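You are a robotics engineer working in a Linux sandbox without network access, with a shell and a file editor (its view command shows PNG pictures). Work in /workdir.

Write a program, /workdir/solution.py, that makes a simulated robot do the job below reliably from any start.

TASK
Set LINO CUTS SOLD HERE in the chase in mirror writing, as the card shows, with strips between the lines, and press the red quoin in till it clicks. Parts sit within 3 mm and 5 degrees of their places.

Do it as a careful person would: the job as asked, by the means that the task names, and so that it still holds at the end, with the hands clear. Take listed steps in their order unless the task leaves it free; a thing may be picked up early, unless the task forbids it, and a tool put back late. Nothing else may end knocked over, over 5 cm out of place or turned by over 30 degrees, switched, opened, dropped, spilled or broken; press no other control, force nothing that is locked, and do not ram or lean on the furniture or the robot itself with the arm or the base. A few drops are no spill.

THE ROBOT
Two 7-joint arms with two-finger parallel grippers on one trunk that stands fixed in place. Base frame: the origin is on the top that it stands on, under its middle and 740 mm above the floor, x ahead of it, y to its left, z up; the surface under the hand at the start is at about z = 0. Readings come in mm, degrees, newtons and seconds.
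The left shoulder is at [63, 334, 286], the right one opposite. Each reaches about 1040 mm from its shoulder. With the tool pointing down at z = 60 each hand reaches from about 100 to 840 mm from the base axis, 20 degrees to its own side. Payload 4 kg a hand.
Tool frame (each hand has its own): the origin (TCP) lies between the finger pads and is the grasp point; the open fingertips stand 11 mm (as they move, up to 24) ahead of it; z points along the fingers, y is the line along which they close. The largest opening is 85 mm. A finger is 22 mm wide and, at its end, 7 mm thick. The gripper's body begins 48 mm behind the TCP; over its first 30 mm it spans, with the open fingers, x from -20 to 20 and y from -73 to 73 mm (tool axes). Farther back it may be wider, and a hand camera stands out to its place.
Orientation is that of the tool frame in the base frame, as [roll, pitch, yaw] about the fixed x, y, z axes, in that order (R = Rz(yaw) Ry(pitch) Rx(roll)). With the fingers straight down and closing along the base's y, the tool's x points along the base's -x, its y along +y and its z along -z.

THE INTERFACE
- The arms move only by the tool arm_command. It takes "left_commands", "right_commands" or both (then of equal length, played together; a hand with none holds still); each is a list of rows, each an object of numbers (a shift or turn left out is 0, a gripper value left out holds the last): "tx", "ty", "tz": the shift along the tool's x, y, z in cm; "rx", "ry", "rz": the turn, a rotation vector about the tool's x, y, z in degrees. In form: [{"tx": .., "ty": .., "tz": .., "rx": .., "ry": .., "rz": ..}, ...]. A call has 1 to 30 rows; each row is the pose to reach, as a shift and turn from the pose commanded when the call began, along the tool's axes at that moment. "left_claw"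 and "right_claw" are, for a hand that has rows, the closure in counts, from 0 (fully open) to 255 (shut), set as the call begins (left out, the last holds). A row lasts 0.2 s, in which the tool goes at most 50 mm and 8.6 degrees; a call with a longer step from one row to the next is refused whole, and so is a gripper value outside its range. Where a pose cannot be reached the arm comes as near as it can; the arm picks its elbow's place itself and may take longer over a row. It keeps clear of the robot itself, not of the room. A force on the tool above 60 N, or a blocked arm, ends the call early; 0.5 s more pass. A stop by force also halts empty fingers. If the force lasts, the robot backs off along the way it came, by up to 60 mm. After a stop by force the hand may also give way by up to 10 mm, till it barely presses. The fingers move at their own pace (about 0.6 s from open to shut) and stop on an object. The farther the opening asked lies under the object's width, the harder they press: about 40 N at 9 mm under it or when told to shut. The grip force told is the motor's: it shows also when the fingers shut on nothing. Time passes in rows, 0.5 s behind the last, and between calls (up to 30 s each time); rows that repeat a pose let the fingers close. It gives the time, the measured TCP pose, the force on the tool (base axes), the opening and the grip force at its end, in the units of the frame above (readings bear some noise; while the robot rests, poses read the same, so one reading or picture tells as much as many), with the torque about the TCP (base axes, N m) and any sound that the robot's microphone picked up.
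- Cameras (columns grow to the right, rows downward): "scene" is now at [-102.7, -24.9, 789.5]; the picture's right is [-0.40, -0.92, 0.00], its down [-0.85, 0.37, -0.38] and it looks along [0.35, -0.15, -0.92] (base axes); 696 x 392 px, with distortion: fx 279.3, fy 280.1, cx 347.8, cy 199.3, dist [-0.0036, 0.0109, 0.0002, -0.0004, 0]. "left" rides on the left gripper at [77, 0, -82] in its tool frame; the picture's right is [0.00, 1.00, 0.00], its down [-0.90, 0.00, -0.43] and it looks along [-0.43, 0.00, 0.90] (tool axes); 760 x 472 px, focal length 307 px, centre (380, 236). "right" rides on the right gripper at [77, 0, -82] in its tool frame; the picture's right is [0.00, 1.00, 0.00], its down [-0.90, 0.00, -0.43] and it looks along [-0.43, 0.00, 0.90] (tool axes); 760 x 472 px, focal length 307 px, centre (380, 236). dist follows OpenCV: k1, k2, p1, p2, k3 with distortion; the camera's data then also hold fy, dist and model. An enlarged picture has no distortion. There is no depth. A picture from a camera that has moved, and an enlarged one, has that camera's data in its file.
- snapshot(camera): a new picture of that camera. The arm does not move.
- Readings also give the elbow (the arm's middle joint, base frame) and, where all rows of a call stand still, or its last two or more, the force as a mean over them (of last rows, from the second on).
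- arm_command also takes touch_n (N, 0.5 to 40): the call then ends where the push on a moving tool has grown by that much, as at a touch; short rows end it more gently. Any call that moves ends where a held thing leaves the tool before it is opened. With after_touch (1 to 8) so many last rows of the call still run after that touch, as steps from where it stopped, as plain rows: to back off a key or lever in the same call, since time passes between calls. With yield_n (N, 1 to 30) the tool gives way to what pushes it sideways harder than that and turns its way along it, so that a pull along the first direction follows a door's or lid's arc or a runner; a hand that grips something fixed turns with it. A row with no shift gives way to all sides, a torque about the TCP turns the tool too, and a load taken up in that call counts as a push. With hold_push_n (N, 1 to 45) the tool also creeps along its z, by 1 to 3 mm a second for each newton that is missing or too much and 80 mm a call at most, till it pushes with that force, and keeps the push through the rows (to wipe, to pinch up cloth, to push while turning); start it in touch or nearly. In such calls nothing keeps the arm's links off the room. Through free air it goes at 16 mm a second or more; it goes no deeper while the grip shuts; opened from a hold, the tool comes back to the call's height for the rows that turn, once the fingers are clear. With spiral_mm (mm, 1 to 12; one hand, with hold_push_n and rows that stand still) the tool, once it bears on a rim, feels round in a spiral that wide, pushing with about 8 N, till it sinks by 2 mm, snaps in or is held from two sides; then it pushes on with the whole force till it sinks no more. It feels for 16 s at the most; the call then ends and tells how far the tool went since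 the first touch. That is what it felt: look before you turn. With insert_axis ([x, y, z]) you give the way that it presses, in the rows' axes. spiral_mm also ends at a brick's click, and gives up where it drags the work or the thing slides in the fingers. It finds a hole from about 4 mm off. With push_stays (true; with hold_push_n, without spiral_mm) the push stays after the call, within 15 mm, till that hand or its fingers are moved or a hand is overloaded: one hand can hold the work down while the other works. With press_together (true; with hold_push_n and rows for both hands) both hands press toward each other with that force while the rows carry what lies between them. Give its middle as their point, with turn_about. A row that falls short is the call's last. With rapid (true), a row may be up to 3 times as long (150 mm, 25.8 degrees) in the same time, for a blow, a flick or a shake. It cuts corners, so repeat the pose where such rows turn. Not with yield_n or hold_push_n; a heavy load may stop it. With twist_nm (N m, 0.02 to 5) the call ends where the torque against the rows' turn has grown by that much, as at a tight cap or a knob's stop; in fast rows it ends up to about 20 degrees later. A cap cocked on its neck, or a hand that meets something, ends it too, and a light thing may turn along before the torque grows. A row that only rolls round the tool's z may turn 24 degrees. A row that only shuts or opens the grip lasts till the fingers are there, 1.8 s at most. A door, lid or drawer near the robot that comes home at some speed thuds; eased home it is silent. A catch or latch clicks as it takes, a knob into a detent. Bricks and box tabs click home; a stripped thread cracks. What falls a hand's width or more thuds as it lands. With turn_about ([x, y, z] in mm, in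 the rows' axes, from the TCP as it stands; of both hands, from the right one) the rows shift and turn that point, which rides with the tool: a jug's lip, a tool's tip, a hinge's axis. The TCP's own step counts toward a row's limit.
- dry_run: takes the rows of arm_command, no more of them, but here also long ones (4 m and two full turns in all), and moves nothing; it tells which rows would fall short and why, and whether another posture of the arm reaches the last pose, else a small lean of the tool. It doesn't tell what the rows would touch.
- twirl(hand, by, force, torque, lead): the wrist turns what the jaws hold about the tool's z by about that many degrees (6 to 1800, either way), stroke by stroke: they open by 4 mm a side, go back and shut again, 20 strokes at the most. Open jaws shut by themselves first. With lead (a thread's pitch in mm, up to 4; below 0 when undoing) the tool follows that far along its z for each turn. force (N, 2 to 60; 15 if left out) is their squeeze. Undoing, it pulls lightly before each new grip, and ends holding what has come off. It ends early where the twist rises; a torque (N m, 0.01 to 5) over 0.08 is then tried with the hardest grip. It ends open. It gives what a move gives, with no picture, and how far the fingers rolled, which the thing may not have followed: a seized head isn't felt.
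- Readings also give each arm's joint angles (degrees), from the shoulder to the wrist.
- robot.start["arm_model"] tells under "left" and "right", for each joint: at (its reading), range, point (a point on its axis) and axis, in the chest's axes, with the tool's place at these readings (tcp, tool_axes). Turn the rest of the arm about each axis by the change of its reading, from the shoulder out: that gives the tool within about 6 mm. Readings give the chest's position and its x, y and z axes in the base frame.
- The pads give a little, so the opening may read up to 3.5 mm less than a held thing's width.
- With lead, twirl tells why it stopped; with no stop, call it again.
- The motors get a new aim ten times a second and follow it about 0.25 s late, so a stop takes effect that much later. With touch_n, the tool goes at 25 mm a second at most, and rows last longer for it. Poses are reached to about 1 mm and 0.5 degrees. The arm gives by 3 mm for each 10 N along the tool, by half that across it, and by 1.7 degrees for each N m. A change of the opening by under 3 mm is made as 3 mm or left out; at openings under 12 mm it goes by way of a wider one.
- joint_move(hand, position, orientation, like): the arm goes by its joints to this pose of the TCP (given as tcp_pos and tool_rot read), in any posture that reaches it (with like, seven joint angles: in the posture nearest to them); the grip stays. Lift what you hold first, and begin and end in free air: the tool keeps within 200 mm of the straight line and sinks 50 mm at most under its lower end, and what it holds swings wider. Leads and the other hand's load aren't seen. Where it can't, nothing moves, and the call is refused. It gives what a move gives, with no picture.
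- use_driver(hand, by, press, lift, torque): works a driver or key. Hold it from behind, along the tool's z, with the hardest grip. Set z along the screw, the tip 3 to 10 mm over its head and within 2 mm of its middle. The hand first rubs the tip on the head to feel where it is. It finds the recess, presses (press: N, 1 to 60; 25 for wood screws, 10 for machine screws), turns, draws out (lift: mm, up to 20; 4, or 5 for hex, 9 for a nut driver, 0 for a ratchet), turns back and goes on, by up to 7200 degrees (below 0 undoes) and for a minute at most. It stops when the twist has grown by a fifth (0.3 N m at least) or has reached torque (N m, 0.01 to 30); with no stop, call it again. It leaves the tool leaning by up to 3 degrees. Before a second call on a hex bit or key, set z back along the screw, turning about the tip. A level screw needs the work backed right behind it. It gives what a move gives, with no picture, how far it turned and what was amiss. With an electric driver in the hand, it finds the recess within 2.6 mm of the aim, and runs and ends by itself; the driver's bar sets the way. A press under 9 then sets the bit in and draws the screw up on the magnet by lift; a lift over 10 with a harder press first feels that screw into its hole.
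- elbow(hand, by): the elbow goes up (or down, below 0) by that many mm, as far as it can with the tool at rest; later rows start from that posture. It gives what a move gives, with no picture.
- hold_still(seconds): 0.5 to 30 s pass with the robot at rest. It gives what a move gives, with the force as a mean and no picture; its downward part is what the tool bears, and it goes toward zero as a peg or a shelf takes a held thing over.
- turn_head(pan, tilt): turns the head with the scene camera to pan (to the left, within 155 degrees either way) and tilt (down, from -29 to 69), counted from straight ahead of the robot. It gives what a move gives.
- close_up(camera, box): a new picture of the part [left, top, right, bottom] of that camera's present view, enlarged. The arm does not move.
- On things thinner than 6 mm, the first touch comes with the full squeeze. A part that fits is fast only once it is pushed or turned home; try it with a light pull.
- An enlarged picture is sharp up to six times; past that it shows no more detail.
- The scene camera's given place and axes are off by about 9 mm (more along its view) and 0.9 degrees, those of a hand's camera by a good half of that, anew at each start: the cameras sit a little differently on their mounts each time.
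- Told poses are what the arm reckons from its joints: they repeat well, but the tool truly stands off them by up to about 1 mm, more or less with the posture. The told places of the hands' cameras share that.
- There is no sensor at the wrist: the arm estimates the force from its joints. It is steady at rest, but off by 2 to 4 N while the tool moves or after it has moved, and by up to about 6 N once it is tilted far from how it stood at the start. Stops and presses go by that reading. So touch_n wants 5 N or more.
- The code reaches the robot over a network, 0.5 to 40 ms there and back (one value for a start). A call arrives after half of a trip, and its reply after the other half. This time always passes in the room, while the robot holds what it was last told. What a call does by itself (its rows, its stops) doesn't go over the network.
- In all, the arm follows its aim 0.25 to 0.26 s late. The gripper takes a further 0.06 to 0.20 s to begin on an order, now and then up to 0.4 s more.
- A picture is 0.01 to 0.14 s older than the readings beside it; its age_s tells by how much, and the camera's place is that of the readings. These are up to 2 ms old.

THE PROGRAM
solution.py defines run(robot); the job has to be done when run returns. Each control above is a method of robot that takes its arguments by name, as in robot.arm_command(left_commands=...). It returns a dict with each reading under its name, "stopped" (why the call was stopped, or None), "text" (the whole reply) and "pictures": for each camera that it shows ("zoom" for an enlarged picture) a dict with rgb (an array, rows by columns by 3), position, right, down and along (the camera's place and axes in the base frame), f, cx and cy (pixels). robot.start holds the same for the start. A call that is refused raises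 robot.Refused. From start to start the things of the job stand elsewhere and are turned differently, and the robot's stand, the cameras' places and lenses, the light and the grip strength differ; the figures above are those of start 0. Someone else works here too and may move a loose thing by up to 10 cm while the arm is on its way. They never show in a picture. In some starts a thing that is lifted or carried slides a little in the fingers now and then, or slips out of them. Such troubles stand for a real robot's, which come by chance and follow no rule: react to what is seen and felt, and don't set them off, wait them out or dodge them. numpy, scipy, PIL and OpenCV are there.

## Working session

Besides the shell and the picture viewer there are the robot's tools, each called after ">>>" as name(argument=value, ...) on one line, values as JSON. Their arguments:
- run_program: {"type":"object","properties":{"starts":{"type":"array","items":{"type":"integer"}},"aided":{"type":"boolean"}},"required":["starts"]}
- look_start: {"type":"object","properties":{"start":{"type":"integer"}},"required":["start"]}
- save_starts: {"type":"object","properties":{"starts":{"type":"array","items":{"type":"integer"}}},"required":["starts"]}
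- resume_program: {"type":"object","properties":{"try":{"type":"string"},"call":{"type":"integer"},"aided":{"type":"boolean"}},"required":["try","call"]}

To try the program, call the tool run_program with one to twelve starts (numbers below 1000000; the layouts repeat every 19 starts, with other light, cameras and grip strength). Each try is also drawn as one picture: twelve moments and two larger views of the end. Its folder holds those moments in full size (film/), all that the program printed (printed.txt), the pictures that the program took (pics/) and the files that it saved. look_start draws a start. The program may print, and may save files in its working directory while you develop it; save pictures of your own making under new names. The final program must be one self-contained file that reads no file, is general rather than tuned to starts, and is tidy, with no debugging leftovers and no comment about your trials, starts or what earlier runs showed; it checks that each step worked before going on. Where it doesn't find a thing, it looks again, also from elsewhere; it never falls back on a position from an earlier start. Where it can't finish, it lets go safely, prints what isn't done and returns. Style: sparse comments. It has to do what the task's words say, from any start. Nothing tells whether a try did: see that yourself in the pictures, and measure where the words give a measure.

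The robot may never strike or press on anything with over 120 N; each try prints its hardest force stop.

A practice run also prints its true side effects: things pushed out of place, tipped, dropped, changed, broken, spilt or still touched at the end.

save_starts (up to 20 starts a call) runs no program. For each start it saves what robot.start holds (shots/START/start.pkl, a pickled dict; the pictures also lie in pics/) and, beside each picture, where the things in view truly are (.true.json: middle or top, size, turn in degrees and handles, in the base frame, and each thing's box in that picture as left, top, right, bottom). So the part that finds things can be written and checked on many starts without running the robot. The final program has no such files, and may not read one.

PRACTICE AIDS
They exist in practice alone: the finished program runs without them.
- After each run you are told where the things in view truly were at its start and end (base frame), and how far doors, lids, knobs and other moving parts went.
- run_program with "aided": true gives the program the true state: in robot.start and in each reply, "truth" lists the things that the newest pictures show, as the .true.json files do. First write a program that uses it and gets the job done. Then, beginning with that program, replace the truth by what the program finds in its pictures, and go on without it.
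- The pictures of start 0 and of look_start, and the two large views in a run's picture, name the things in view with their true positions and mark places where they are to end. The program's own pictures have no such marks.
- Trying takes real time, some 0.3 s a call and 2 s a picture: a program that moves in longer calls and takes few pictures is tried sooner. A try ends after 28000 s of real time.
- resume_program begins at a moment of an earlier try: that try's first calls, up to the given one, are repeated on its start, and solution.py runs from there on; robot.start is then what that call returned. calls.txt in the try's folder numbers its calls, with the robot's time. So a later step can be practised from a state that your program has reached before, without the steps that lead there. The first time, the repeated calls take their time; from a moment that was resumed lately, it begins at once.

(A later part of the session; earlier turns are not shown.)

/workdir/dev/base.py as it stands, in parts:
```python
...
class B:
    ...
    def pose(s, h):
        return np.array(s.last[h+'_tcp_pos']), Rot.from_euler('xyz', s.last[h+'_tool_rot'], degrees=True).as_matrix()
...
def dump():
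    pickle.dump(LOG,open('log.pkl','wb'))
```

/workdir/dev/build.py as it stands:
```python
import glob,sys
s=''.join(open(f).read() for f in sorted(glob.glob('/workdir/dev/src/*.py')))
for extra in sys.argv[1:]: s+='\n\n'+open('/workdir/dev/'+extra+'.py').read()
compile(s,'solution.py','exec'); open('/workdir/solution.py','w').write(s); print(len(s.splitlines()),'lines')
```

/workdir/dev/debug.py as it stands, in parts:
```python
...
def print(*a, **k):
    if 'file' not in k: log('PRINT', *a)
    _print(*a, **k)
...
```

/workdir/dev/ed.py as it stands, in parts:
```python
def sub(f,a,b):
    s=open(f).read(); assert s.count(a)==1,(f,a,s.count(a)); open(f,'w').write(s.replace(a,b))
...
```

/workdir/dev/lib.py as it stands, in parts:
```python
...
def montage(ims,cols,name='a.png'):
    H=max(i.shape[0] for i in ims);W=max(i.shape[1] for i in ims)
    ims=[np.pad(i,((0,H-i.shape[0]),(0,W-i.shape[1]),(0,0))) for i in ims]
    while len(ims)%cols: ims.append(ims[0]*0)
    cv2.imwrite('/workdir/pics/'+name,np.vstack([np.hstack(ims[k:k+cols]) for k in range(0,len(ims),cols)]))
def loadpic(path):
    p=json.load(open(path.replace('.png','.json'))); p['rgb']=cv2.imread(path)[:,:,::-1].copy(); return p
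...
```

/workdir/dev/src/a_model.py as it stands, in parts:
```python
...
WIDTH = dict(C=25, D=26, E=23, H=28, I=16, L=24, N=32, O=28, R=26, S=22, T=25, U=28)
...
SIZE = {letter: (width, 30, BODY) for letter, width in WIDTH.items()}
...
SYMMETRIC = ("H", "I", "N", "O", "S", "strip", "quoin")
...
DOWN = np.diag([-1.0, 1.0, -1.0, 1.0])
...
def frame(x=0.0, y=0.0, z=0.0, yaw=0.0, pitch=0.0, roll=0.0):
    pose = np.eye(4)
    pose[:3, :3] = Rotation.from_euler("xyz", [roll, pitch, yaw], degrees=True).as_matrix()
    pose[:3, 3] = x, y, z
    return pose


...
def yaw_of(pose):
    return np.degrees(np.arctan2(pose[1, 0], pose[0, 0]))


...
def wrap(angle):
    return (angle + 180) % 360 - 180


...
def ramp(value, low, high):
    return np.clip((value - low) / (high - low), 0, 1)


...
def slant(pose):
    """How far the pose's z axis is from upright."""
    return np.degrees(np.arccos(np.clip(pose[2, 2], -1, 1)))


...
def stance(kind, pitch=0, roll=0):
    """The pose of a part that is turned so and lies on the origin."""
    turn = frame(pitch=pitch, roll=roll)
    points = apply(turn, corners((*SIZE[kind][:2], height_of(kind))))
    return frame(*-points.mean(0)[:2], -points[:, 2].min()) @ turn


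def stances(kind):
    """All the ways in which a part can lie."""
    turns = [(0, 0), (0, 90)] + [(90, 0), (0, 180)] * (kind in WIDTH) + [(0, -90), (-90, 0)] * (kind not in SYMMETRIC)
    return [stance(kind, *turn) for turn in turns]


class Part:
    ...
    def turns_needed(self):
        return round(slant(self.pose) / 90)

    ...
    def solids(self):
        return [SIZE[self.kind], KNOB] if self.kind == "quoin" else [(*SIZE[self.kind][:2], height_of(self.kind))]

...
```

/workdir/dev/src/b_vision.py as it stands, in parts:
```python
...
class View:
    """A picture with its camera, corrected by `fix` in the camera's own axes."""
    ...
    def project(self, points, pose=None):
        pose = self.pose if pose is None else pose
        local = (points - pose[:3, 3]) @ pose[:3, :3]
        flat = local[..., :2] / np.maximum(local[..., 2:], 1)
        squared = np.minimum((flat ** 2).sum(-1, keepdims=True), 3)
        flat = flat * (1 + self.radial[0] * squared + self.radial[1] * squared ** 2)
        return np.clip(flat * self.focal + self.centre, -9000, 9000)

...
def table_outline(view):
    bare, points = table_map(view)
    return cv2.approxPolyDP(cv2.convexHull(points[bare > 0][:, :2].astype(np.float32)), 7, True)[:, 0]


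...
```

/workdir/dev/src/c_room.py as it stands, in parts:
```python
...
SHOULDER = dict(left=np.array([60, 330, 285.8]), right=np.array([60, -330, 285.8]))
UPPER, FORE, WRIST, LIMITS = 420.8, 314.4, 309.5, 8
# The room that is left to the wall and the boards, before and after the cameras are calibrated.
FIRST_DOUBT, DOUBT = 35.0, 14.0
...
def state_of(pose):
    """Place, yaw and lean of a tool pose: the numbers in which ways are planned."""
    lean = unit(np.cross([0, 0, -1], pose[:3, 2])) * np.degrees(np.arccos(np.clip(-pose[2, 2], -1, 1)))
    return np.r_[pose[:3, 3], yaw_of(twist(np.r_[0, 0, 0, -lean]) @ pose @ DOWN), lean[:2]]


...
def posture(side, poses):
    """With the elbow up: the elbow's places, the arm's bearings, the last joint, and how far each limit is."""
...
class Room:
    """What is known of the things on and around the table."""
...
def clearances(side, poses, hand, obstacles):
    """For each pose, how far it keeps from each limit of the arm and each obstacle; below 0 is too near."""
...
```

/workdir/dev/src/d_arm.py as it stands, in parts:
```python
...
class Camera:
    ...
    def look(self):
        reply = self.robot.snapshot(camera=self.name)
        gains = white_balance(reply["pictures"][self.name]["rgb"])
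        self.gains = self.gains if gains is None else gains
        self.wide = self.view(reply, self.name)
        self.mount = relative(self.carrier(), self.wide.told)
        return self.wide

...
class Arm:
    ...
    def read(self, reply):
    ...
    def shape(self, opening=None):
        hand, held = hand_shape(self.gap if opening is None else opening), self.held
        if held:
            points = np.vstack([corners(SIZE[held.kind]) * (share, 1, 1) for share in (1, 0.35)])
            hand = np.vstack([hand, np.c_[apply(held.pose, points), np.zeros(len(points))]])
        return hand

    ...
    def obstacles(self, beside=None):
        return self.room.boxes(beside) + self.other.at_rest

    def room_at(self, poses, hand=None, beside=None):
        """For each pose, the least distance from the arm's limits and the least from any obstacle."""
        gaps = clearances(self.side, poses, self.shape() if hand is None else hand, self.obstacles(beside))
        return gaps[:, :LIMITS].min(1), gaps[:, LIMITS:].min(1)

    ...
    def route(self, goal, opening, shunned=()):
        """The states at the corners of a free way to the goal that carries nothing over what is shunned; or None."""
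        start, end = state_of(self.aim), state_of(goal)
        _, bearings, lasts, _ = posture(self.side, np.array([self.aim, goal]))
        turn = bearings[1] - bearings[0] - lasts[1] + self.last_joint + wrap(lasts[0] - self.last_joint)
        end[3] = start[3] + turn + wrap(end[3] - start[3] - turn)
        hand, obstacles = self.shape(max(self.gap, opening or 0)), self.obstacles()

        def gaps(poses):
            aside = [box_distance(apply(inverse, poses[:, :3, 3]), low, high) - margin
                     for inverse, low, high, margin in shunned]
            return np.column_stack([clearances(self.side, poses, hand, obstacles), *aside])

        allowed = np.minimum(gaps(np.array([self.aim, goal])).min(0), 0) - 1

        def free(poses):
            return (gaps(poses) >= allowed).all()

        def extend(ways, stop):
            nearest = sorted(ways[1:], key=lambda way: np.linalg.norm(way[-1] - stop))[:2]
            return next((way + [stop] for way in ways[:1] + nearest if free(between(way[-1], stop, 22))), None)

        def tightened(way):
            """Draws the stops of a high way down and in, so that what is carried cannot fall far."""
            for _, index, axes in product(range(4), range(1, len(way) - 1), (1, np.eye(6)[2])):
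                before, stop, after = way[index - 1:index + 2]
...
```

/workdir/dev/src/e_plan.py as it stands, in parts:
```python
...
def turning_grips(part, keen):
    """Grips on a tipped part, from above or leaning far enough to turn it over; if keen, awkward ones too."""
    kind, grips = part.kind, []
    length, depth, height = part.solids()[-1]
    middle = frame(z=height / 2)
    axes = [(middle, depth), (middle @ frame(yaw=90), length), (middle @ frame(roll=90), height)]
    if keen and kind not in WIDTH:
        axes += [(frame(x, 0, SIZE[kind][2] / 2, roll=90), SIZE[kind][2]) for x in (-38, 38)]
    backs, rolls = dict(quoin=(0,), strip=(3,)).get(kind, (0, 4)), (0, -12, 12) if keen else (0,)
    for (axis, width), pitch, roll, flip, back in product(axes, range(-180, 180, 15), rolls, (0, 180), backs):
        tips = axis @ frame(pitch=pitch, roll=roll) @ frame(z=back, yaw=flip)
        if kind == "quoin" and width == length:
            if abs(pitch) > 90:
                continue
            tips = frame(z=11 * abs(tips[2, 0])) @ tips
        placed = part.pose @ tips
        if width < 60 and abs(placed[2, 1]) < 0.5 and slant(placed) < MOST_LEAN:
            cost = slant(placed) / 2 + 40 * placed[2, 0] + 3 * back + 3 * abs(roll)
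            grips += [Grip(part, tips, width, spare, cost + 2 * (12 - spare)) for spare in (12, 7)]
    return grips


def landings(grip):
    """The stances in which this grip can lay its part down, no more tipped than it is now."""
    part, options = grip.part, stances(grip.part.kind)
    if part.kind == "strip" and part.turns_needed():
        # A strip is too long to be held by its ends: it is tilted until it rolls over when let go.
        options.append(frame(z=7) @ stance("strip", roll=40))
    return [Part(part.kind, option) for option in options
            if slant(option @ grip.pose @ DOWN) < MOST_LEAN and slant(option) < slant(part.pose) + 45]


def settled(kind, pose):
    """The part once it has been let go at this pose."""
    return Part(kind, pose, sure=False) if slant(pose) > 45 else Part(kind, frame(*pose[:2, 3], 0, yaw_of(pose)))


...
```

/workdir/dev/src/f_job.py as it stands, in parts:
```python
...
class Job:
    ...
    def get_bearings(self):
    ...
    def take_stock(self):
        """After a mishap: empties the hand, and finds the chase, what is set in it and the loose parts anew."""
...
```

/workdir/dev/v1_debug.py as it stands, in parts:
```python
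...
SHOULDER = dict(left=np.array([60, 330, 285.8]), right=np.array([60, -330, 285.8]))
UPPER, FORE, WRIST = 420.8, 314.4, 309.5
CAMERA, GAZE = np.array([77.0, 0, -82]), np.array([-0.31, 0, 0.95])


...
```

```bash
cd /workdir; sed -n 250,490p dev/src/b_vision.py
```

```text
    whole = view.shows(apply(pose, [(i * x / 2, j * y / 3, z) for i, j in product((-1, 1), repeat=2)]))
    part = Part(kind, pose)
    if share < 0.55 or whole.sum() < 3 or any(other.distance(part.middle()) < 0 for other in view.room.set_parts()):
        return None
    return part


def silhouette(kind, pose, eye, centre, cells, step):
    """A part as it shows on the level plane through `centre`: its body as 1, its letter or knob as 2."""
    def pixels(points):
        rays = apply(pose, points) - eye
        flat = eye + rays * (centre[2] - eye[2]) / rays[:, 2:]
        return np.round(16 * ((flat - centre)[:, :2] / step + cells)).astype(np.int32)

    picture = np.zeros((2 * cells + 1,) * 2, np.uint8)
    body = cv2.convexHull(pixels(corners(SIZE[kind])))
    cv2.fillConvexPoly(picture, body, 1, shift=4)
    if kind == "quoin":
        knob = np.maximum(corners(KNOB), (-np.inf, -np.inf, SIZE[kind][2]))
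        cv2.fillConvexPoly(picture, cv2.convexHull(pixels(knob)), 2, shift=4)
    if kind in WIDTH:
        lines = [pixels(np.c_[line, [(BODY + FACE) / 2] * len(line)]) for line in strokes(kind)]
        cv2.polylines(picture, lines, False, 2, round(3 / step), shift=4)
    if apply(np.linalg.inv(pose), eye)[2] < SIZE[kind][2]:
        cv2.fillConvexPoly(picture, body, 1, shift=4)
    return picture


def cover(views, kind, poses, slack, step):
    """Of these poses, shifted by up to `slack`, the one that explains most colour: that area, its share, the pose."""
    centre = Part(kind, poses[0]).middle()
    cells, shifts = round((36 if kind in WIDTH else 70) / step), round(slack / step)
    scores, areas = np.zeros((len(poses), 2 * shifts + 1, 2 * shifts + 1)), np.full(len(poses), 1e-6)
    for view in views:
        masks, eye = view.from_above(centre, cells + shifts, step, only_loose=True), view.pose[:3, 3]
        glare = masks["glare"] * (kind in WIDTH)
        evidence = np.float32(2 * np.array([masks[colour_of(kind)] + glare, masks["grey"] - glare]) - masks["seen"])
        if kind == "quoin":
            # Red counts for less where the chase's own mark shows.
            bed = apply(np.linalg.inv(view.room.chase), view.at_height(masks["points"], BED))
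            evidence[0, box_distance(bed, (-INNER[0], -INNER[1], 0), (INNER[0], MARK, RIM)) < 2] *= 0.5
        cell = (step * eye[2] / (eye[2] - centre[2])) ** 2
        for index, pose in enumerate(poses):
            picture = silhouette(kind, pose, eye, centre, cells, step)
            areas[index] += cell * np.count_nonzero(picture)
            for value, layer in enumerate(evidence, 1):
                scores[index] += cell * cv2.matchTemplate(layer, np.float32(picture == value), cv2.TM_CCORR)
    index, row, column = np.unravel_index(scores.argmax(), scores.shape)
    shift = frame((column - shifts) * step, (row - shifts) * step)
    return scores.max(), scores.max() / areas[index], shift @ poses[index]


def cover_near(views, part, slack, changes=None):
    """Like cover, over small changes of a part's pose about its middle: turns on the spot, unless others are given."""
    pivot = frame(*part.middle())
    changes = changes or [frame(yaw=yaw) for yaw in range(-12, 13, 2)]
    return cover(views, part.kind, [pivot @ change @ relative(pivot, part.pose) for change in changes], slack, 1.0)


def lyings(views, kinds, point, floors):
    """Like cover, for each of these kinds in every stance and on every floor, best first; the kind is told last."""
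    results = []
    for kind, floor in product(kinds, floors):
        place = views[0].at_height(point, floor + 12)
        for lying in stances(kind):
            poses = [frame(*place[:2], floor, yaw) @ lying for yaw in range(0, 360, 10)]
            rough = cover(views, kind, poses, 18 if kind in WIDTH else 48, 2.0)[2]
            results.append((*cover_near(views, Part(kind, rough), 4), kind))
    return sorted(results, key=lambda result: -result[0])


def locate(views, kinds, point):
    """The part that views from several sides show at a point, however it lies or leans; or None."""
    floors = views[0].room.floors(point)
    results = lyings(views, kinds, point, floors)[:4]
    for _, _, pose, kind in results[:4 if len(floors) > 1 else 1]:
        for size in (14, 14, 7, 7, 3, 3):
            changes = [twist(size * np.array([0, 0, z / 4, *turn])) for z, *turn in product((0, -1, 1), repeat=4)]
            area, share, pose = cover_near(views, Part(kind, pose), 4, changes)
        results.append((area / 1.05, share, pose, kind))
    _, share, pose, kind = max(results, key=lambda result: result[0])
    return Part(kind, pose) if share > 0.4 else None


def find_again(view, part):
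    """Brings a part's pose up to date; whether the view shows it near where it was."""
    if not view.room.lies_level(part):
        # One view tells less than the survey did, so it only counts where the part has clearly moved.
        _, share, pose = cover_near([view], part, 14)
        part.pose = pose if share > 0.6 and apart(pose, part.pose) > 5 else part.pose
        return share > 0.25
    if part.stands_on_table():
        seen = identify(view, kinds_of(colour_of(part.kind)), part.middle())
    else:
        seen = identify(view, (part.kind,), part.middle(), BED)
    if seen is None:
        pose, share = view.fit(part_edges(part.kind), part.pose, (2.5, 1.5, 1))
        seen = Part(part.kind, pose) if share > 0.7 else None
    if seen is None or seen.kind != part.kind:
        return False
    turned = part.kind in SYMMETRIC and relative(part.pose, seen.pose)[0, 0] < 0
    part.pose = seen.pose @ frame(yaw=180 * turned)
    return True


def sits_at(view, kind, place):
    """Whether the view shows such a part seated at this place in the chase."""
    def band(colour, half, y, z):
        return view.share(colour, apply(place, [(x, y, z) for x in np.linspace(-half, half, 41)])) > 0.6

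    if kind == "strip":
        return band("strip", 40, 0, 12) and any(band("grey", 40, -10.5, z) for z in (0, 12))
    if kind == "quoin":
        # Its place is marked in red, so it is known by its bright knob.
        return all(band("paper", 18, y, KNOB[2]) for y in (-2.5, 2.5))
    fits = [view.fit(letter_edges(kind), place @ frame(y=-back), (3, 2, 1.2), (5, 5, 0, 0, 0, 3)) for back in (0, 4)]
    pose, share = max(fits, key=lambda fit: fit[1])
    x, y, _, _, _, yaw = abs(untwist(relative(place, pose)))
    return share > 0.5 and x < 2.6 and y < 2.4 and yaw < (8 if kind in "COS" else 4.5)


def find_chase(view, near=None, filled_to=INNER[1]):
    """The chase's pose, sought near a place or else at every red spot; None if it does not show."""
    if near is None:
        masks = view.from_above(np.array([450.0, 0, 6]), (130, 170), 5.0)
        density = cv2.GaussianBlur(masks["quoin"], (0, 0), 3) * cv2.blur(masks["dark"], (15, 15))
        places = masks["points"][(density == maximum_filter(density, 25)) & (density > 0.04)]
    else:
        places = [near[:3, 3]]
    matches = [match(view, ("chase",), np.r_[place[:2], 12], 150, 126, 6.0) for place in places]
    _, pose, score = max(matches, key=lambda found: found[2], default=(None, None, 0))
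    if score < 0.5:
        return None
    pose, share = view.fit(chase_edges(filled_to), pose, (9, 9, 5, 3, 1.5), UNCALIBRATED)
    return frame(*view.at_height(pose[:3, 3], 0), yaw_of(pose)) if share > 0.45 else None


def find_board(view, name):
    """The pose of a leaning board, sought where paper meets table, and how well it fits."""
    above = view.from_above(np.array([500.0, 0, 3]), (160, 200), 5.0)
    foot = (cv2.blur(above["paper"], (9, 9)) > 0.1) & (cv2.blur(above["table"], (9, 9)) > 0.15)
    if name == "card":
        foot &= cv2.blur(above["quoin"], (41, 41)) > 0.02
    places = above["points"][::2, ::2][foot[::2, ::2]] * [1, 1, 0]
    masks, counts = colours(cv2.GaussianBlur(view.rgb, (0, 0), 0.6)), view.clear.copy()
    if name == "sheet" and "card" in view.room.boards:
        card = view.project(board_corners("card", view.room.boards["card"]))
        cv2.fillConvexPoly(counts, cv2.convexHull(card.astype(np.int32)), 0)

    def scores(origins, yaws, blur):
        total, marks = 0, board_marks(name)
        for colour, sign, points in marks:
            layer = np.float32(sign * (2 * masks[colour] - 1) * counts)
            layer = cv2.GaussianBlur(layer, (0, 0), blur * view.focal[0] / 280)
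            pixels = (view.project(origins[:, None] + apply(frame(yaw=yaw), points)) for yaw in yaws)
            total = total + np.array([sample(layer, some).mean(1) for some in pixels]) / len(marks)
        return total

    def refined(origin, yaw):
        for blur, step in ((0.7, 3), (0.3, 1)):
            origins = origin + step * np.array(list(product(range(-6, 7), range(-6, 7), [0])))
            yaws = yaw + step * np.arange(-2, 2.1, 0.5)
            fine = scores(origins, yaws, blur)
            row, column = np.unravel_index(fine.argmax(), fine.shape)
            origin, yaw = origins[column], yaws[row]
        return frame(*origin, yaw), fine.max()

    found = [(None, 0)]
    if len(places):
        coarse = scores(places, np.arange(0, 360, 4), 1.5)
        for _ in range(6):
            row, column = np.unravel_index(coarse.argmax(), coarse.shape)
            found.append(refined(places[column], 4 * row))
            coarse[:, np.linalg.norm(places - places[column], axis=1) < 50] = -1
    return max(found, key=lambda result: result[1])


def table_map(view):
    """Where the table's bare top shows, and the points of that map."""
    masks = view.from_above(np.array([400.0, 0, 0]), (200, 240), 5.0)
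    bare = cv2.morphologyEx((masks["table"] > 0.4).astype(np.uint8), cv2.MORPH_OPEN, np.ones((5, 5), np.uint8))
    count, labels, stats, _ = cv2.connectedComponentsWithStats(bare)
    large = [label for label in range(1, count) if stats[label, cv2.CC_STAT_AREA] > 800]
    return np.isin(labels, large).astype(np.uint8), masks["points"]


def table_outline(view):
    bare, points = table_map(view)
    return cv2.approxPolyDP(cv2.convexHull(points[bare > 0][:, :2].astype(np.float32)), 7, True)[:, 0]


def find_wall(view, boards):
    """The wall stands at the table's edge behind the boards; its frame's y points into it."""
    outline = table_outline(view)
    sides = np.roll(outline, -1, axis=0) - outline
    beyond = outline + sides / 2 + 25 * unit(sides)[:, ::-1] * [1, -1]
    lengths = np.linalg.norm(sides, axis=1) * view.shows(np.c_[beyond, np.zeros(len(beyond))])
    yaws = yaw_of(next(iter(boards.values()))) + np.arange(-35, 35, 0.5)
    off = wrap(4 * (np.degrees(np.arctan2(sides[:, 1], sides[:, 0])) - yaws[:, None])) / 4
    turn = frame(yaw=yaws[(np.exp(-(off / 2.5) ** 2) @ lengths).argmax()])
    tops = [board_corners(name, pose)[:, :2] for name, pose in boards.items()]
    return turn @ frame(y=(np.vstack([outline] + tops) @ turn[:2, 1]).max())


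def calibrate(views, seen, known=None):
    """The camera's correction, the chase's pose and the misfit, from views and the chase as each shows it."""
    edges, chase = chase_edges(), seen[0] if known is None else known
    unknown, spread = np.zeros(9), np.r_[[4] * 3, [0.7] * 3, [50 if known is None else 1e-3] * 3]

    def chase_at(values):
        return chase @ frame(values[6], values[7], 0, values[8])

    poses = [view.fit(edges, pose, (9, 9, 5, 3, 1.5), UNCALIBRATED)[0] for view, pose in zip(views, seen)]
    for reach in (2, 2, 1.2):
        found = [view.edge_points(edges, pose, reach)[:3] for view, pose in zip(views, poses)]

        def misfit(values):
            errors = []
            for view, (model, pixels, across) in zip(views, found):
                expected = view.project(apply(chase_at(values), model), view.told @ twist(values[:6]))
                errors.append(((expected - pixels) * across).sum(1) * view.grain(chase[:3, 3]))
            return np.concatenate(errors)

        def cost(values):
            errors = misfit(values)
            return np.r_[errors / np.sqrt(1 + abs(errors) / 0.3), values / spread]

        unknown = least_squares(cost, unknown, x_scale=spread).x
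        for view in views:
            view.pose = view.told @ twist(unknown[:6])
        poses = [view.fit(edges, chase_at(unknown), (3, 1.5))[0] for view in views]
    return unknown[:6], chase_at(unknown), np.percentile(abs(misfit(unknown)), 75)
```

```bash
cd /workdir; cat > dev/dump.py <<'EOF'
def _work(self):
    try: self.get_bearings(); print('bearings fine')
    except Trouble as t: print('trouble', t)
    r = self.room
    pickle.dump(dict(chase=r.chase, wall=r.wall, outline=r.outline, boards=r.boards, arms={a.side: {k: getattr(a, k) for k in ('tool', 'aim', 'gap', 'elbow', 'joints', 'flipped', 'last_joint', 'at_rest', 'trail')} for a in self.arms}), open('state.pkl', 'wb'))
Job.work = _work
EOF
cat > dev/res227.py <<'EOF'
def _bearings(self):
    r = self.room
    self.left.camera.fix = np.array([-6., -1.49, -4.61, -0.61, 0.14, 0.18]); self.right.camera.fix = np.array([0.08, 0.69, -4.25, -0.14, -0.2, 0.05])
    self.scene.fix = np.array([0.68, 1.14, -1.92, 0.45, -0.12, 0.57]); self.left.calibrated = self.right.calibrated = True
    r.chase = frame(286.7, -50.4, 0, -54.3); r.boards = dict(sheet=frame(473, 71, 0, -47), card=frame(659, -175, 0, -46)); r.wall = frame(427.5, 427.5, 0, -45)
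    r.done = self.slots[:19]; r.doubt = DOUBT; r.outline = table_outline(self.scene.look())
    for a in self.arms: a.parked = True
    self.active = self.right
    self.take_stock()
Job.get_bearings = _bearings
EOF
python3 dev/build.py debug dump
```

```text
2043 lines
```

>>> run_program(starts=[247])

```text
start 247: the program ran to its end; ended at 20 s after 6 calls; force stops 0; side effects: none; picture: runs/036_start247/film.png
truly, at the start (base frame, mm): type chase middle [247.0, -77.0, 9.0], turned -95.0 degrees; letter l block middle [176.0, -346.0, 12.0], turned -63.0 degrees; letter i block middle [137.0, -196.0, 12.0], turned 11.0 degrees; letter n block middle [124.0, 182.0, 12.0], turned -32.0 degrees; letter o block middle [290.0, -315.0, 12.0], turned -100.0 degrees; spacing strip middle [322.0, 67.0, 6.0], turned 34.0 degrees; letter c block middle [187.0, 132.0, 12.0], turned -141.0 degrees; letter u block middle [247.0, 195.0, 12.0], turned 163.0 degrees; letter t block middle [353.0, -313.0, 12.0], turned -9.0 degrees; letter s block middle [300.0, 253.0, 12.0], turned -160.0 degrees; spacing strip middle [381.0, 151.0, 6.0], turned -170.0 degrees; letter s block middle [178.0, 75.0, 12.0], turned -136.0 degrees; letter o block middle [488.0, -319.0, 12.0], turned 8.0 degrees; letter l block middle [243.0, -437.0, 12.0], turned 101.0 degrees; letter d block middle [314.0, -370.0, 12.0], turned -176.0 degrees; spacing strip middle [391.0, -228.0, 6.0], turned -62.0 degrees
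truly, at the end (base frame, mm): type chase middle [247.0, -77.0, 9.0], turned -95.0 degrees; letter l block middle [176.0, -346.0, 12.0], turned -63.0 degrees; letter i block middle [137.0, -196.0, 12.0], turned 11.0 degrees; letter n block middle [124.0, 182.0, 12.0], turned -32.0 degrees; letter o block middle [290.0, -315.0, 12.0], turned -100.0 degrees; spacing strip middle [322.0, 67.0, 6.0], turned 34.0 degrees; letter c block middle [187.0, 132.0, 12.0], turned -141.0 degrees; letter u block middle [247.0, 195.0, 12.0], turned 163.0 degrees; letter t block middle [353.0, -313.0, 12.0], turned -9.0 degrees; letter s block middle [300.0, 253.0, 12.0], turned -160.0 degrees; spacing strip middle [381.0, 151.0, 6.0], turned -170.0 degrees; letter s block middle [178.0, 75.0, 12.0], turned -136.0 degrees; letter o block middle [488.0, -319.0, 12.0], turned 8.0 degrees; letter l block middle [243.0, -437.0, 12.0], turned 101.0 degrees; letter d block middle [314.0, -370.0, 12.0], turned -176.0 degrees; spacing strip middle [391.0, -228.0, 6.0], turned -62.0 degrees
trouble the right arm cannot get out of the way
Done: the lines are set and the quoin has clicked in.
calls 6, 45 s
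```

```bash
cd /workdir; python3 dev/build.py debug res227
```

```text
2047 lines
```

>>> resume_program(try="035_start227", call=770)

```text
start 227: the program ran to its end; ended at 1389 s after 75 calls; force stops 0; side effects: none; picture: runs/037_start227/film.png
truly, at the start (base frame, mm): type chase middle [300.0, -41.0, 9.0], turned -54.0 degrees; letter l block middle [304.0, -367.0, 12.0], turned 47.0 degrees; letter i block middle [508.0, -238.0, 12.0], turned 117.0 degrees; letter n block middle [108.0, -170.0, 12.0], turned -142.0 degrees; letter o block middle [392.0, -455.0, 12.0], turned 97.0 degrees; spacing strip middle [223.0, 95.0, 6.0], turned -45.0 degrees; letter c block middle [80.0, -44.0, 12.0], turned -56.0 degrees; letter u block middle [180.0, 51.0, 12.0], turned -132.0 degrees; letter t block middle [483.0, -78.0, 12.0], turned 82.0 degrees; letter s block middle [107.0, 91.0, 12.0], turned -49.0 degrees; spacing strip middle [179.0, 214.0, 6.0], turned -134.0 degrees; letter s block middle [14.0, 113.0, 12.0], turned -101.0 degrees; letter o block middle [607.0, -175.0, 12.0], turned 57.0 degrees; letter l block middle [342.0, -234.0, 12.0], turned -28.0 degrees; letter d block middle [354.0, -298.0, 12.0], turned 136.0 degrees; spacing strip middle [464.0, -156.0, 6.0], turned -39.0 degrees
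truly, at the end (base frame, mm): type chase middle [300.0, -41.0, 9.0], turned -54.0 degrees; letter l block middle [271.0, -48.0, 18.0], turned -54.0 degrees; letter i block middle [363.0, -18.0, 18.0], turned -54.0 degrees; letter n block middle [349.0, 1.0, 18.0], turned 126.0 degrees; letter o block middle [286.0, -69.0, 18.0], turned -54.0 degrees; spacing strip middle [296.0, -43.0, 12.0], turned 126.0 degrees; letter c block middle [337.0, -61.0, 18.0], turned -54.0 degrees; letter u block middle [322.0, -39.0, 18.0], turned -54.0 degrees; letter t block middle [306.0, -18.0, 18.0], turned -54.0 degrees; letter s block middle [293.0, 1.0, 18.0], turned 126.0 degrees; spacing strip middle [259.0, -70.0, 12.0], turned 126.0 degrees; letter s block middle [301.0, -89.0, 18.0], turned 126.0 degrees; letter o block middle [331.0, 26.0, 18.0], turned -54.0 degrees; letter l block middle [375.0, -34.0, 18.0], turned -54.0 degrees; letter d block middle [256.0, -27.0, 18.0], turned -54.0 degrees; spacing strip middle [334.0, -17.0, 12.0], turned 126.0 degrees
Not done: no hand can get at the quoin. Not in place: quoin.
calls 75, 1034 s
```

```bash
cd /workdir; ls runs/037_start227/pics | head -40; grep -v "^\[[0-9]* [0-9]*s\]     " runs/037_start227/log.txt | cut -c1-160 | head -24; head -30 runs/037_start227/calls.txt | tail -5; tail -75 runs/037_start227/calls.txt | head -25
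```

```text
832_scene.json
832_scene.png
833_scene.json
833_scene.png
834_scene.json
834_scene.png
835_zoom.json
835_zoom.png
836_zoom.json
836_zoom.png
841_right.json
841_right.png
842_right.json
842_right.png
844_right.json
844_right.png
846_right.json
846_right.png
851_right.json
851_right.png
853_right.json
853_right.png
856_scene.json
856_scene.png
857_scene.json
857_scene.png
858_scene.json
858_scene.png
859_scene.json
859_scene.png
860_scene.json
860_scene.png
861_scene.json
861_scene.png
862_zoom.json
862_zoom.png
863_zoom.json
863_zoom.png
866_right.json
866_right.png
[1 925s] take_stock 
[1 925s] empty_hand 
[2 926s] look_around scene
[5 930s] identify_stray quoin [ 559.  -149.5   12. ]
[5 930s] identify_stray -> quoin [ 557.2 -170.1   11.   100. ] slant 90.0
[5 930s] identify_stray quoin [ 223.  -110.5   12. ]
[5 930s] look_around -> 1 quoin(557,-170,100,z11,s90) unclear [[223.0, -110.0]]
[10 937s]   SET H [ 0.29 -0.23  0.07] 0.8 
[10 937s]   SET E [-0.05 -0.21  0.02] 1.0 
[10 937s]   SET R [-0.07 -0.28  0.03] 0.95 
[10 937s]   SET E [-0.51 -0.2  -0.09] 1.0 
[10 937s] look_around right
[11 939s] look_around -> 1 quoin(557,-170,100,z11,s90) unclear []
[11 939s] take_stock -> done 19
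[11 939s] survey quoin [ 563.14 -169.06   11.  ] slant 90
[22 959s] survey -> quoin [ 550.96 -165.55   23.  ] slant 139 z [ 0.65  0.11 -0.75]
[22 959s] fetch quoin
[25 965s] fetch quoin
[26 966s] fetch quoin
[27 966s] fetch quoin
[28 967s] fetch quoin
[29 968s] search ['quoin']
[29 968s] look_around scene
[32 972s] identify_stray quoin [ 559.  -149.5   12. ]
26 38.0 s arm_command
27 38.8 s elbow
28 40.1 s arm_command
29 41.4 s elbow
30 42.7 s arm_command
771 1247.5 s snapshot
772 1247.6 s snapshot
773 1248.0 s snapshot
774 1249.3 s close_up
775 1249.9 s close_up
776 1254.8 s arm_command
777 1258.9 s arm_command
778 1262.8 s arm_command
779 1264.8 s elbow
780 1264.8 s snapshot
781 1265.0 s snapshot
782 1269.5 s arm_command
783 1269.5 s snapshot
784 1271.0 s arm_command
785 1271.0 s snapshot
786 1275.4 s arm_command
787 1276.9 s elbow
788 1281.2 s arm_command
789 1283.0 s elbow
790 1283.0 s snapshot
791 1287.6 s arm_command
792 1287.6 s snapshot
793 1299.8 s arm_command
794 1302.5 s arm_command
795 1302.5 s snapshot
```

```bash
cd /workdir; cat > /tmp/v.py <<'EOF'
exec(open('/workdir/dev/lib.py').read())
ims=[]
for k in (844,846,851,853):
    p=loadpic(f'/workdir/runs/037_start227/pics/{k}_right.png'); v=View(p,np.array([0.08, 0.69, -4.25, -0.14, -0.2, 0.05]),np.ones(3,np.float32))
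    u,w=v.project(np.array([[551,-165,15.]]))[0].astype(int)
    im=cv2.imread(f'/workdir/runs/037_start227/pics/{k}_right.png'); im=np.pad(im,((150,150),(150,150),(0,0)))[w+30:w+270,u+10:u+290]
    ims.append(cv2.resize(im,None,fx=2.2,fy=2.2,interpolation=cv2.INTER_CUBIC))
montage(ims,2)
EOF
python3 /tmp/v.py
```

```text
(no output)
```

View /workdir/pics/a.png

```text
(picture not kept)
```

```bash
cd /workdir; cat dev/ed.py; cat > /tmp/e.py <<'EOF'
exec(open('/workdir/dev/ed.py').read())
sub(M,'''    turns = [(0, 0), (0, 90)] + [(90, 0), (0, 180)] * (kind in WIDTH) + [(0, -90), (-90, 0)] * (kind not in SYMMETRIC)
''','''    turns = [(0, 0), (0, 90)] + [(90, 0)] * (kind in WIDTH) + [(0, 180)] * (kind != "strip")
    turns += [(0, -90), (-90, 0)] * (kind not in SYMMETRIC)
''')
sub(P,'''    length, depth, height = part.solids()[-1]
    middle = frame(z=height / 2)
    axes = [(middle, depth), (middle''','''    length, _, height = part.solids()[-1]
    middle = frame(z=height / 2)
    axes = [(middle, SIZE[kind][1]), (middle''')
sub(P,'''    if part.kind == "strip" and part.turns_needed():
        # A strip is too long to be held by its ends: it is tilted until it rolls over when let go.
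        options.append(frame(z=7) @ stance("strip", roll=40))
''','''    if (part.kind, part.turns_needed()) in (("strip", 1), ("quoin", 2)):
        # Too long to be held by its ends, it is tilted until it rolls over when let go.
        options.append(frame(z=7) @ stance(part.kind, roll=90 * part.turns_needed() - 50))
''')
sub(P,'''    """The part once it has been let go at this pose."""
    return Part(kind, pose, sure=False) if slant(pose) > 45 else Part(kind, frame(*pose[:2, 3], 0, yaw_of(pose)))
''','''    """The part once it has been let go at this pose and has rolled onto its nearest side."""
    if slant(pose) < 45:
        return Part(kind, frame(*pose[:2, 3], 0, yaw_of(pose)))
    return Part(kind, pose @ frame(roll=90 * round(slant(pose) / 90) - slant(pose)), sure=False)
''')
EOF
python3 /tmp/e.py; diff -r dev/src dev/src_035; python3 dev/build.py debug res227; grep -l quoins.pkl dev/*.py
```

```text
def sub(f,a,b):
    s=open(f).read(); assert s.count(a)==1,(f,a,s.count(a)); open(f,'w').write(s.replace(a,b))
def between(f,a,b,new):
    s=open(f).read(); i=s.index(a); j=s.index(b,i) if b else len(s); open(f,'w').write(s[:i]+new+s[j:])
M='dev/src/a_model.py'; V='dev/src/b_vision.py'; R='dev/src/c_room.py'; A='dev/src/d_arm.py'; P='dev/src/e_plan.py'; J='dev/src/f_job.py'; D='dev/debug.py'
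diff -r dev/src/a_model.py dev/src_035/a_model.py
182,183c182
<     turns = [(0, 0), (0, 90)] + [(90, 0)] * (kind in WIDTH) + [(0, 180)] * (kind != "strip")
<     turns += [(0, -90), (-90, 0)] * (kind not in SYMMETRIC)
---
>     turns = [(0, 0), (0, 90)] + [(90, 0), (0, 180)] * (kind in WIDTH) + [(0, -90), (-90, 0)] * (kind not in SYMMETRIC)
diff -r dev/src/e_plan.py dev/src_035/e_plan.py
93c93
<     length, _, height = part.solids()[-1]
---
>     length, depth, height = part.solids()[-1]
95c95
<     axes = [(middle, SIZE[kind][1]), (middle @ frame(yaw=90), length), (middle @ frame(roll=90), height)]
---
>     axes = [(middle, depth), (middle @ frame(yaw=90), length), (middle @ frame(roll=90), height)]
115,117c115,117
<     if (part.kind, part.turns_needed()) in (("strip", 1), ("quoin", 2)):
<         # Too long to be held by its ends, it is tilted until it rolls over when let go.
<         options.append(frame(z=7) @ stance(part.kind, roll=90 * part.turns_needed() - 50))
---
>     if part.kind == "strip" and part.turns_needed():
>         # A strip is too long to be held by its ends: it is tilted until it rolls over when let go.
>         options.append(frame(z=7) @ stance("strip", roll=40))
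123,126c123,124
<     """The part once it has been let go at this pose and has rolled onto its nearest side."""
<     if slant(pose) < 45:
<         return Part(kind, frame(*pose[:2, 3], 0, yaw_of(pose)))
<     return Part(kind, pose @ frame(roll=90 * round(slant(pose) / 90) - slant(pose)), sure=False)
---
>     """The part once it has been let go at this pose."""
>     return Part(kind, pose, sure=False) if slant(pose) > 45 else Part(kind, frame(*pose[:2, 3], 0, yaw_of(pose)))
2050 lines
dev/mock.py
dev/t20.py
```

```bash
cd /workdir; cat > dev/t80.py <<'EOF'
exec(open('/workdir/dev/lib.py').read())
S=pickle.load(open('/workdir/runs/036_start247/state.pkl','rb'))
room=Room(); room.chase,room.wall,room.outline,room.boards=S['chase'],S['wall'],S['outline'],S['boards']
def _p(pose): return np.r_[pose[:3, 3], yaw_of(pose)].round(1)
print('wall',_p(room.wall),{k:_p(v) for k,v in room.boards.items()})
arms={}
for side in ('left','right'):
    a=Arm.__new__(Arm); a.side=side; a.room=room; a.held=None; a.parked=False; a.__dict__.update(S['arms'][side]); arms[side]=a
arms['left'].other=arms['right']; arms['right'].other=arms['left']
a=arms['right']
print(state_of(a.aim),a.joints,a.last_joint,a.elbow,posture('right',a.aim[None]))
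g=clearances('right',a.aim[None],a.shape(),a.obstacles())[0]; print(g.round())
goals=[];costs=[];outward=-1
perches = ((400, 380, 0), (290, 400, 0), (290, 470, 0), (750, 470, -40), (880, 470, -60))
for bearing, turn, (radius, height, pitch) in product(range(75, -40, -5), (0, -90, 90, 180), perches):
    swing = frame(*SHOULDER[a.side][:2], height, outward * bearing)
    goals.append(swing @ frame(x=radius, pitch=pitch) @ frame(yaw=180 + turn) @ DOWN)
    spin = abs(wrap(state_of(goals[-1])[3] - state_of(a.aim)[3]))
    costs.append(-3 * bearing + (height + abs(radius - 400) / 2 + spin) / 10)
reach,rm=a.room_at(goals); costs=np.asarray(costs) + 30 * ramp(-reach, -40, 0) + 30 * ramp(-rm, -20, 0)
for i in [i for i in np.argsort(costs) if min(reach[i],rm[i])>0][:12]:
    t=time.time(); r=a.route(goals[i],None); print(state_of(goals[i]).round(),costs[i].round(),r and np.round(r),round(time.time()-t,1))
EOF
python3 dev/t80.py
```

```text
wall [748.6 -13.1   0.  -91. ] {'card': array([ 478. , -441. ,    0. ,  -90.5]), 'sheet': array([490., -24.,   0., -82.])}
[ 353.2  -414.98  334.25    0.      0.1     0.  ] [ 98.  -42.9  62.8 103.4  37.6  97.6 142.8] -142.8 [ 107.9 -608.   598.1] (array([[  57.47, -329.26,  706.59]]), array([-16.26]), array([163.72]), array([[219.54, 256.46, 105.42, 205.49,  94.51, 329.71,   3.84, 401.22]]))
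[ 220.  256.  105.  205.   95.  330.    4.  401.  216.  554.   48.  294.  264.  203.  224.  224.  294.  383.  386.  373.  373.  448.  424. 1006.  996. 1003.  899.  894.  922.  962.  944.  937.  923.
  922.  922.  922.  922.  597.  676.  754.  833.  581.  565.  549.  323.]
[ 164. -716.  380.   15.    0.    0.] -186.0 None 5.2
[ 135. -610.  400.   15.    0.    0.] -178.0 None 4.6
[ 164. -716.  380.  105.    0.    0.] -176.0 None 4.5
[ 164. -716.  380. -165.    0.    0.] -170.0 None 3.6
[ 197. -706.  380.   20.    0.    0.] -170.0 None 5.0
[ 135. -610.  400.  105.    0.    0.] -169.0 None 4.0
[ 135. -610.  400. -165.    0.    0.] -163.0 None 3.2
[ 159. -603.  400.   20.    0.    0.] -162.0 None 4.5
[ 197. -706.  380.  110.    0.    0.] -161.0 None 4.4
[ 197. -706.  380. -160.    0.    0.] -156.0 None 3.6
[ 135. -610.  470.   15.    0.    0.] -156.0 None 4.3
[ 229. -693.  380.   25.    0.    0.] -154.0 None 5.2
```

```bash
cd /workdir; cat > /tmp/e.py <<'EOF'
exec(open('/workdir/dev/ed.py').read())
sub(A,'''        turn = bearings[1] - bearings[0] - lasts[1] + self.last_joint + wrap(lasts[0] - self.last_joint)
''','''        wound = self.last_joint + wrap(lasts[0] - self.last_joint)
        turn = bearings[1] - bearings[0] - lasts[1] + wound
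''')
sub(A,'''        allowed = np.minimum(gaps(np.array([self.aim, goal])).min(0), 0) - 1
''','''        allowed = np.minimum(gaps(np.array([self.aim, goal])).min(0), 0) - 1
        if abs(wound) > 180:
            # The last joint has to unwind through the range that it otherwise keeps out of.
            allowed[LAST_LIMIT] = -np.inf
''')
sub(R,'''UPPER, FORE, WRIST, LIMITS = 420.8, 314.4, 309.5, 8
''','''UPPER, FORE, WRIST = 420.8, 314.4, 309.5
LIMITS, LAST_LIMIT = 8, 6
''')
EOF
python3 /tmp/e.py; python3 dev/t80.py | tail -12 | head -5; head -8 runs/035_start209/log.txt runs/035_start228/log.txt | cut -c1-170; python3 dev/build.py debug res227
```

```text
[ 135. -610.  400. -165.    0.    0.] -163.0 [[ 353. -415.  334.    0.    0.    0.]
 [ 135. -610.  400. -165.    0.    0.]] 0.0
[ 159. -603.  400.   20.    0.    0.] -162.0 [[ 353. -415.  334.    0.    0.    0.]
 [ 159. -603.  400. -340.    0.    0.]] 0.0
[ 197. -706.  380.  110.    0.    0.] -161.0 [[ 353. -415.  334.    0.    0.    0.]
==> runs/035_start209/log.txt <==
[0 0s] get_bearings 
[3 47s]     l 16  [411.1, 186.2, 335.5] [-180.0, -0.3, -63.7] F [0.1, -0.7, -0.6] gap 85.1 q [44 10 27 92 -5 80 47] 
[4 49s]     l 16  [281.4, 464.4, 359.4] [-180.0, -0.2, 56.5] F [0.8, -0.9, -0.5] gap 85.1 q [ 22 -12  42 105   8  84 -38] 
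[5 50s]     elbow [ -8  -8  20 104   3  84 -30] [281.4, 464.1, 359.0] 
[6 51s]     l 16  [164.6, 717.0, 379.7] [-179.8, 0.1, 164.9] F [-0.2, -1.9, -0.6] gap 85.1 q [-39  14  48  81 -11  90 -78] 
[7 53s]     elbow [   9   16   39   86  -10   82 -149] [450.5, -472.0, 333.8] 
[8 54s]     r 13  [162.9, -716.7, 379.7] [179.8, 0.1, -165.0] F [1.2, 0.3, 0.3] gap 85.1 q [-36  15  53  81 -12  90 -76] 
[11 64s] calibrate_hand left

==> runs/035_start228/log.txt <==
[0 0s] get_bearings 
[3 38s]     l 17  [300.8, 254.2, 293.9] [180.0, 0.0, -58.8] F [1.4, 1.0, 2.8] gap 85.3 q [ 32  -7  13 115   2  71  39] 
[4 39s]     l 16  [229.1, 496.9, 339.5] [180.0, 0.0, 58.6] F [1.2, 0.5, -0.1] gap 85.3 q [ -3 -14  32 110   7  81 -25] 
[5 41s]     l 16  [162.6, 716.4, 380.0] [-179.9, -0.1, 164.9] F [2.9, -0.4, 0.6] gap 85.3 q [-32  16  60  81 -14  91 -74] 
[6 42s]     elbow [-41  14  46  81 -10  90 -79] [162.6, 716.3, 380.3] 
[7 44s]     r 12  [163.8, -716.5, 379.9] [-179.9, 0.2, -164.9] F [0.4, -0.8, -0.2] gap 85.3 q [-46  13  38  81  -8  89 -81] 
[10 68s] calibrate_hand left
[11 70s]     l 19 {'left_claw': 1} [393.0, 471.1, 301.9] [-175.9, 3.1, 35.9] F [1.8, 0.8, 0.0] gap 85.3 q [-10  11  12  95   1  78 -14] 
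2055 lines
```

>>> resume_program(try="035_start227", call=770)

```text
start 227: the program ran to its end; ended at 1511 s after 144 calls; force stops 0; side effects: none; picture: runs/038_start227/film.png
truly, at the start (base frame, mm): type chase middle [300.0, -41.0, 9.0], turned -54.0 degrees; letter l block middle [304.0, -367.0, 12.0], turned 47.0 degrees; letter i block middle [508.0, -238.0, 12.0], turned 117.0 degrees; letter n block middle [108.0, -170.0, 12.0], turned -142.0 degrees; letter o block middle [392.0, -455.0, 12.0], turned 97.0 degrees; spacing strip middle [223.0, 95.0, 6.0], turned -45.0 degrees; letter c block middle [80.0, -44.0, 12.0], turned -56.0 degrees; letter u block middle [180.0, 51.0, 12.0], turned -132.0 degrees; letter t block middle [483.0, -78.0, 12.0], turned 82.0 degrees; letter s block middle [107.0, 91.0, 12.0], turned -49.0 degrees; spacing strip middle [179.0, 214.0, 6.0], turned -134.0 degrees; letter s block middle [14.0, 113.0, 12.0], turned -101.0 degrees; letter o block middle [607.0, -175.0, 12.0], turned 57.0 degrees; letter l block middle [342.0, -234.0, 12.0], turned -28.0 degrees; letter d block middle [354.0, -298.0, 12.0], turned 136.0 degrees; spacing strip middle [464.0, -156.0, 6.0], turned -39.0 degrees
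truly, at the end (base frame, mm): type chase middle [300.0, -41.0, 9.0], turned -54.0 degrees; letter l block middle [271.0, -48.0, 18.0], turned -54.0 degrees; letter i block middle [363.0, -18.0, 18.0], turned -54.0 degrees; letter n block middle [349.0, 1.0, 18.0], turned 126.0 degrees; letter o block middle [286.0, -69.0, 18.0], turned -54.0 degrees; spacing strip middle [296.0, -44.0, 12.0], turned 126.0 degrees; letter c block middle [337.0, -61.0, 18.0], turned -54.0 degrees; letter u block middle [322.0, -39.0, 18.0], turned -54.0 degrees; letter t block middle [306.0, -18.0, 18.0], turned -54.0 degrees; letter s block middle [293.0, 1.0, 18.0], turned 126.0 degrees; spacing strip middle [259.0, -71.0, 12.0], turned 126.0 degrees; letter s block middle [301.0, -89.0, 18.0], turned 126.0 degrees; letter o block middle [331.0, 26.0, 18.0], turned -54.0 degrees; letter l block middle [375.0, -34.0, 18.0], turned -54.0 degrees; letter d block middle [256.0, -27.0, 18.0], turned -54.0 degrees; spacing strip middle [334.0, -17.0, 12.0], turned 126.0 degrees
Done: the lines are set and the quoin has clicked in.
calls 144, 210 s
```

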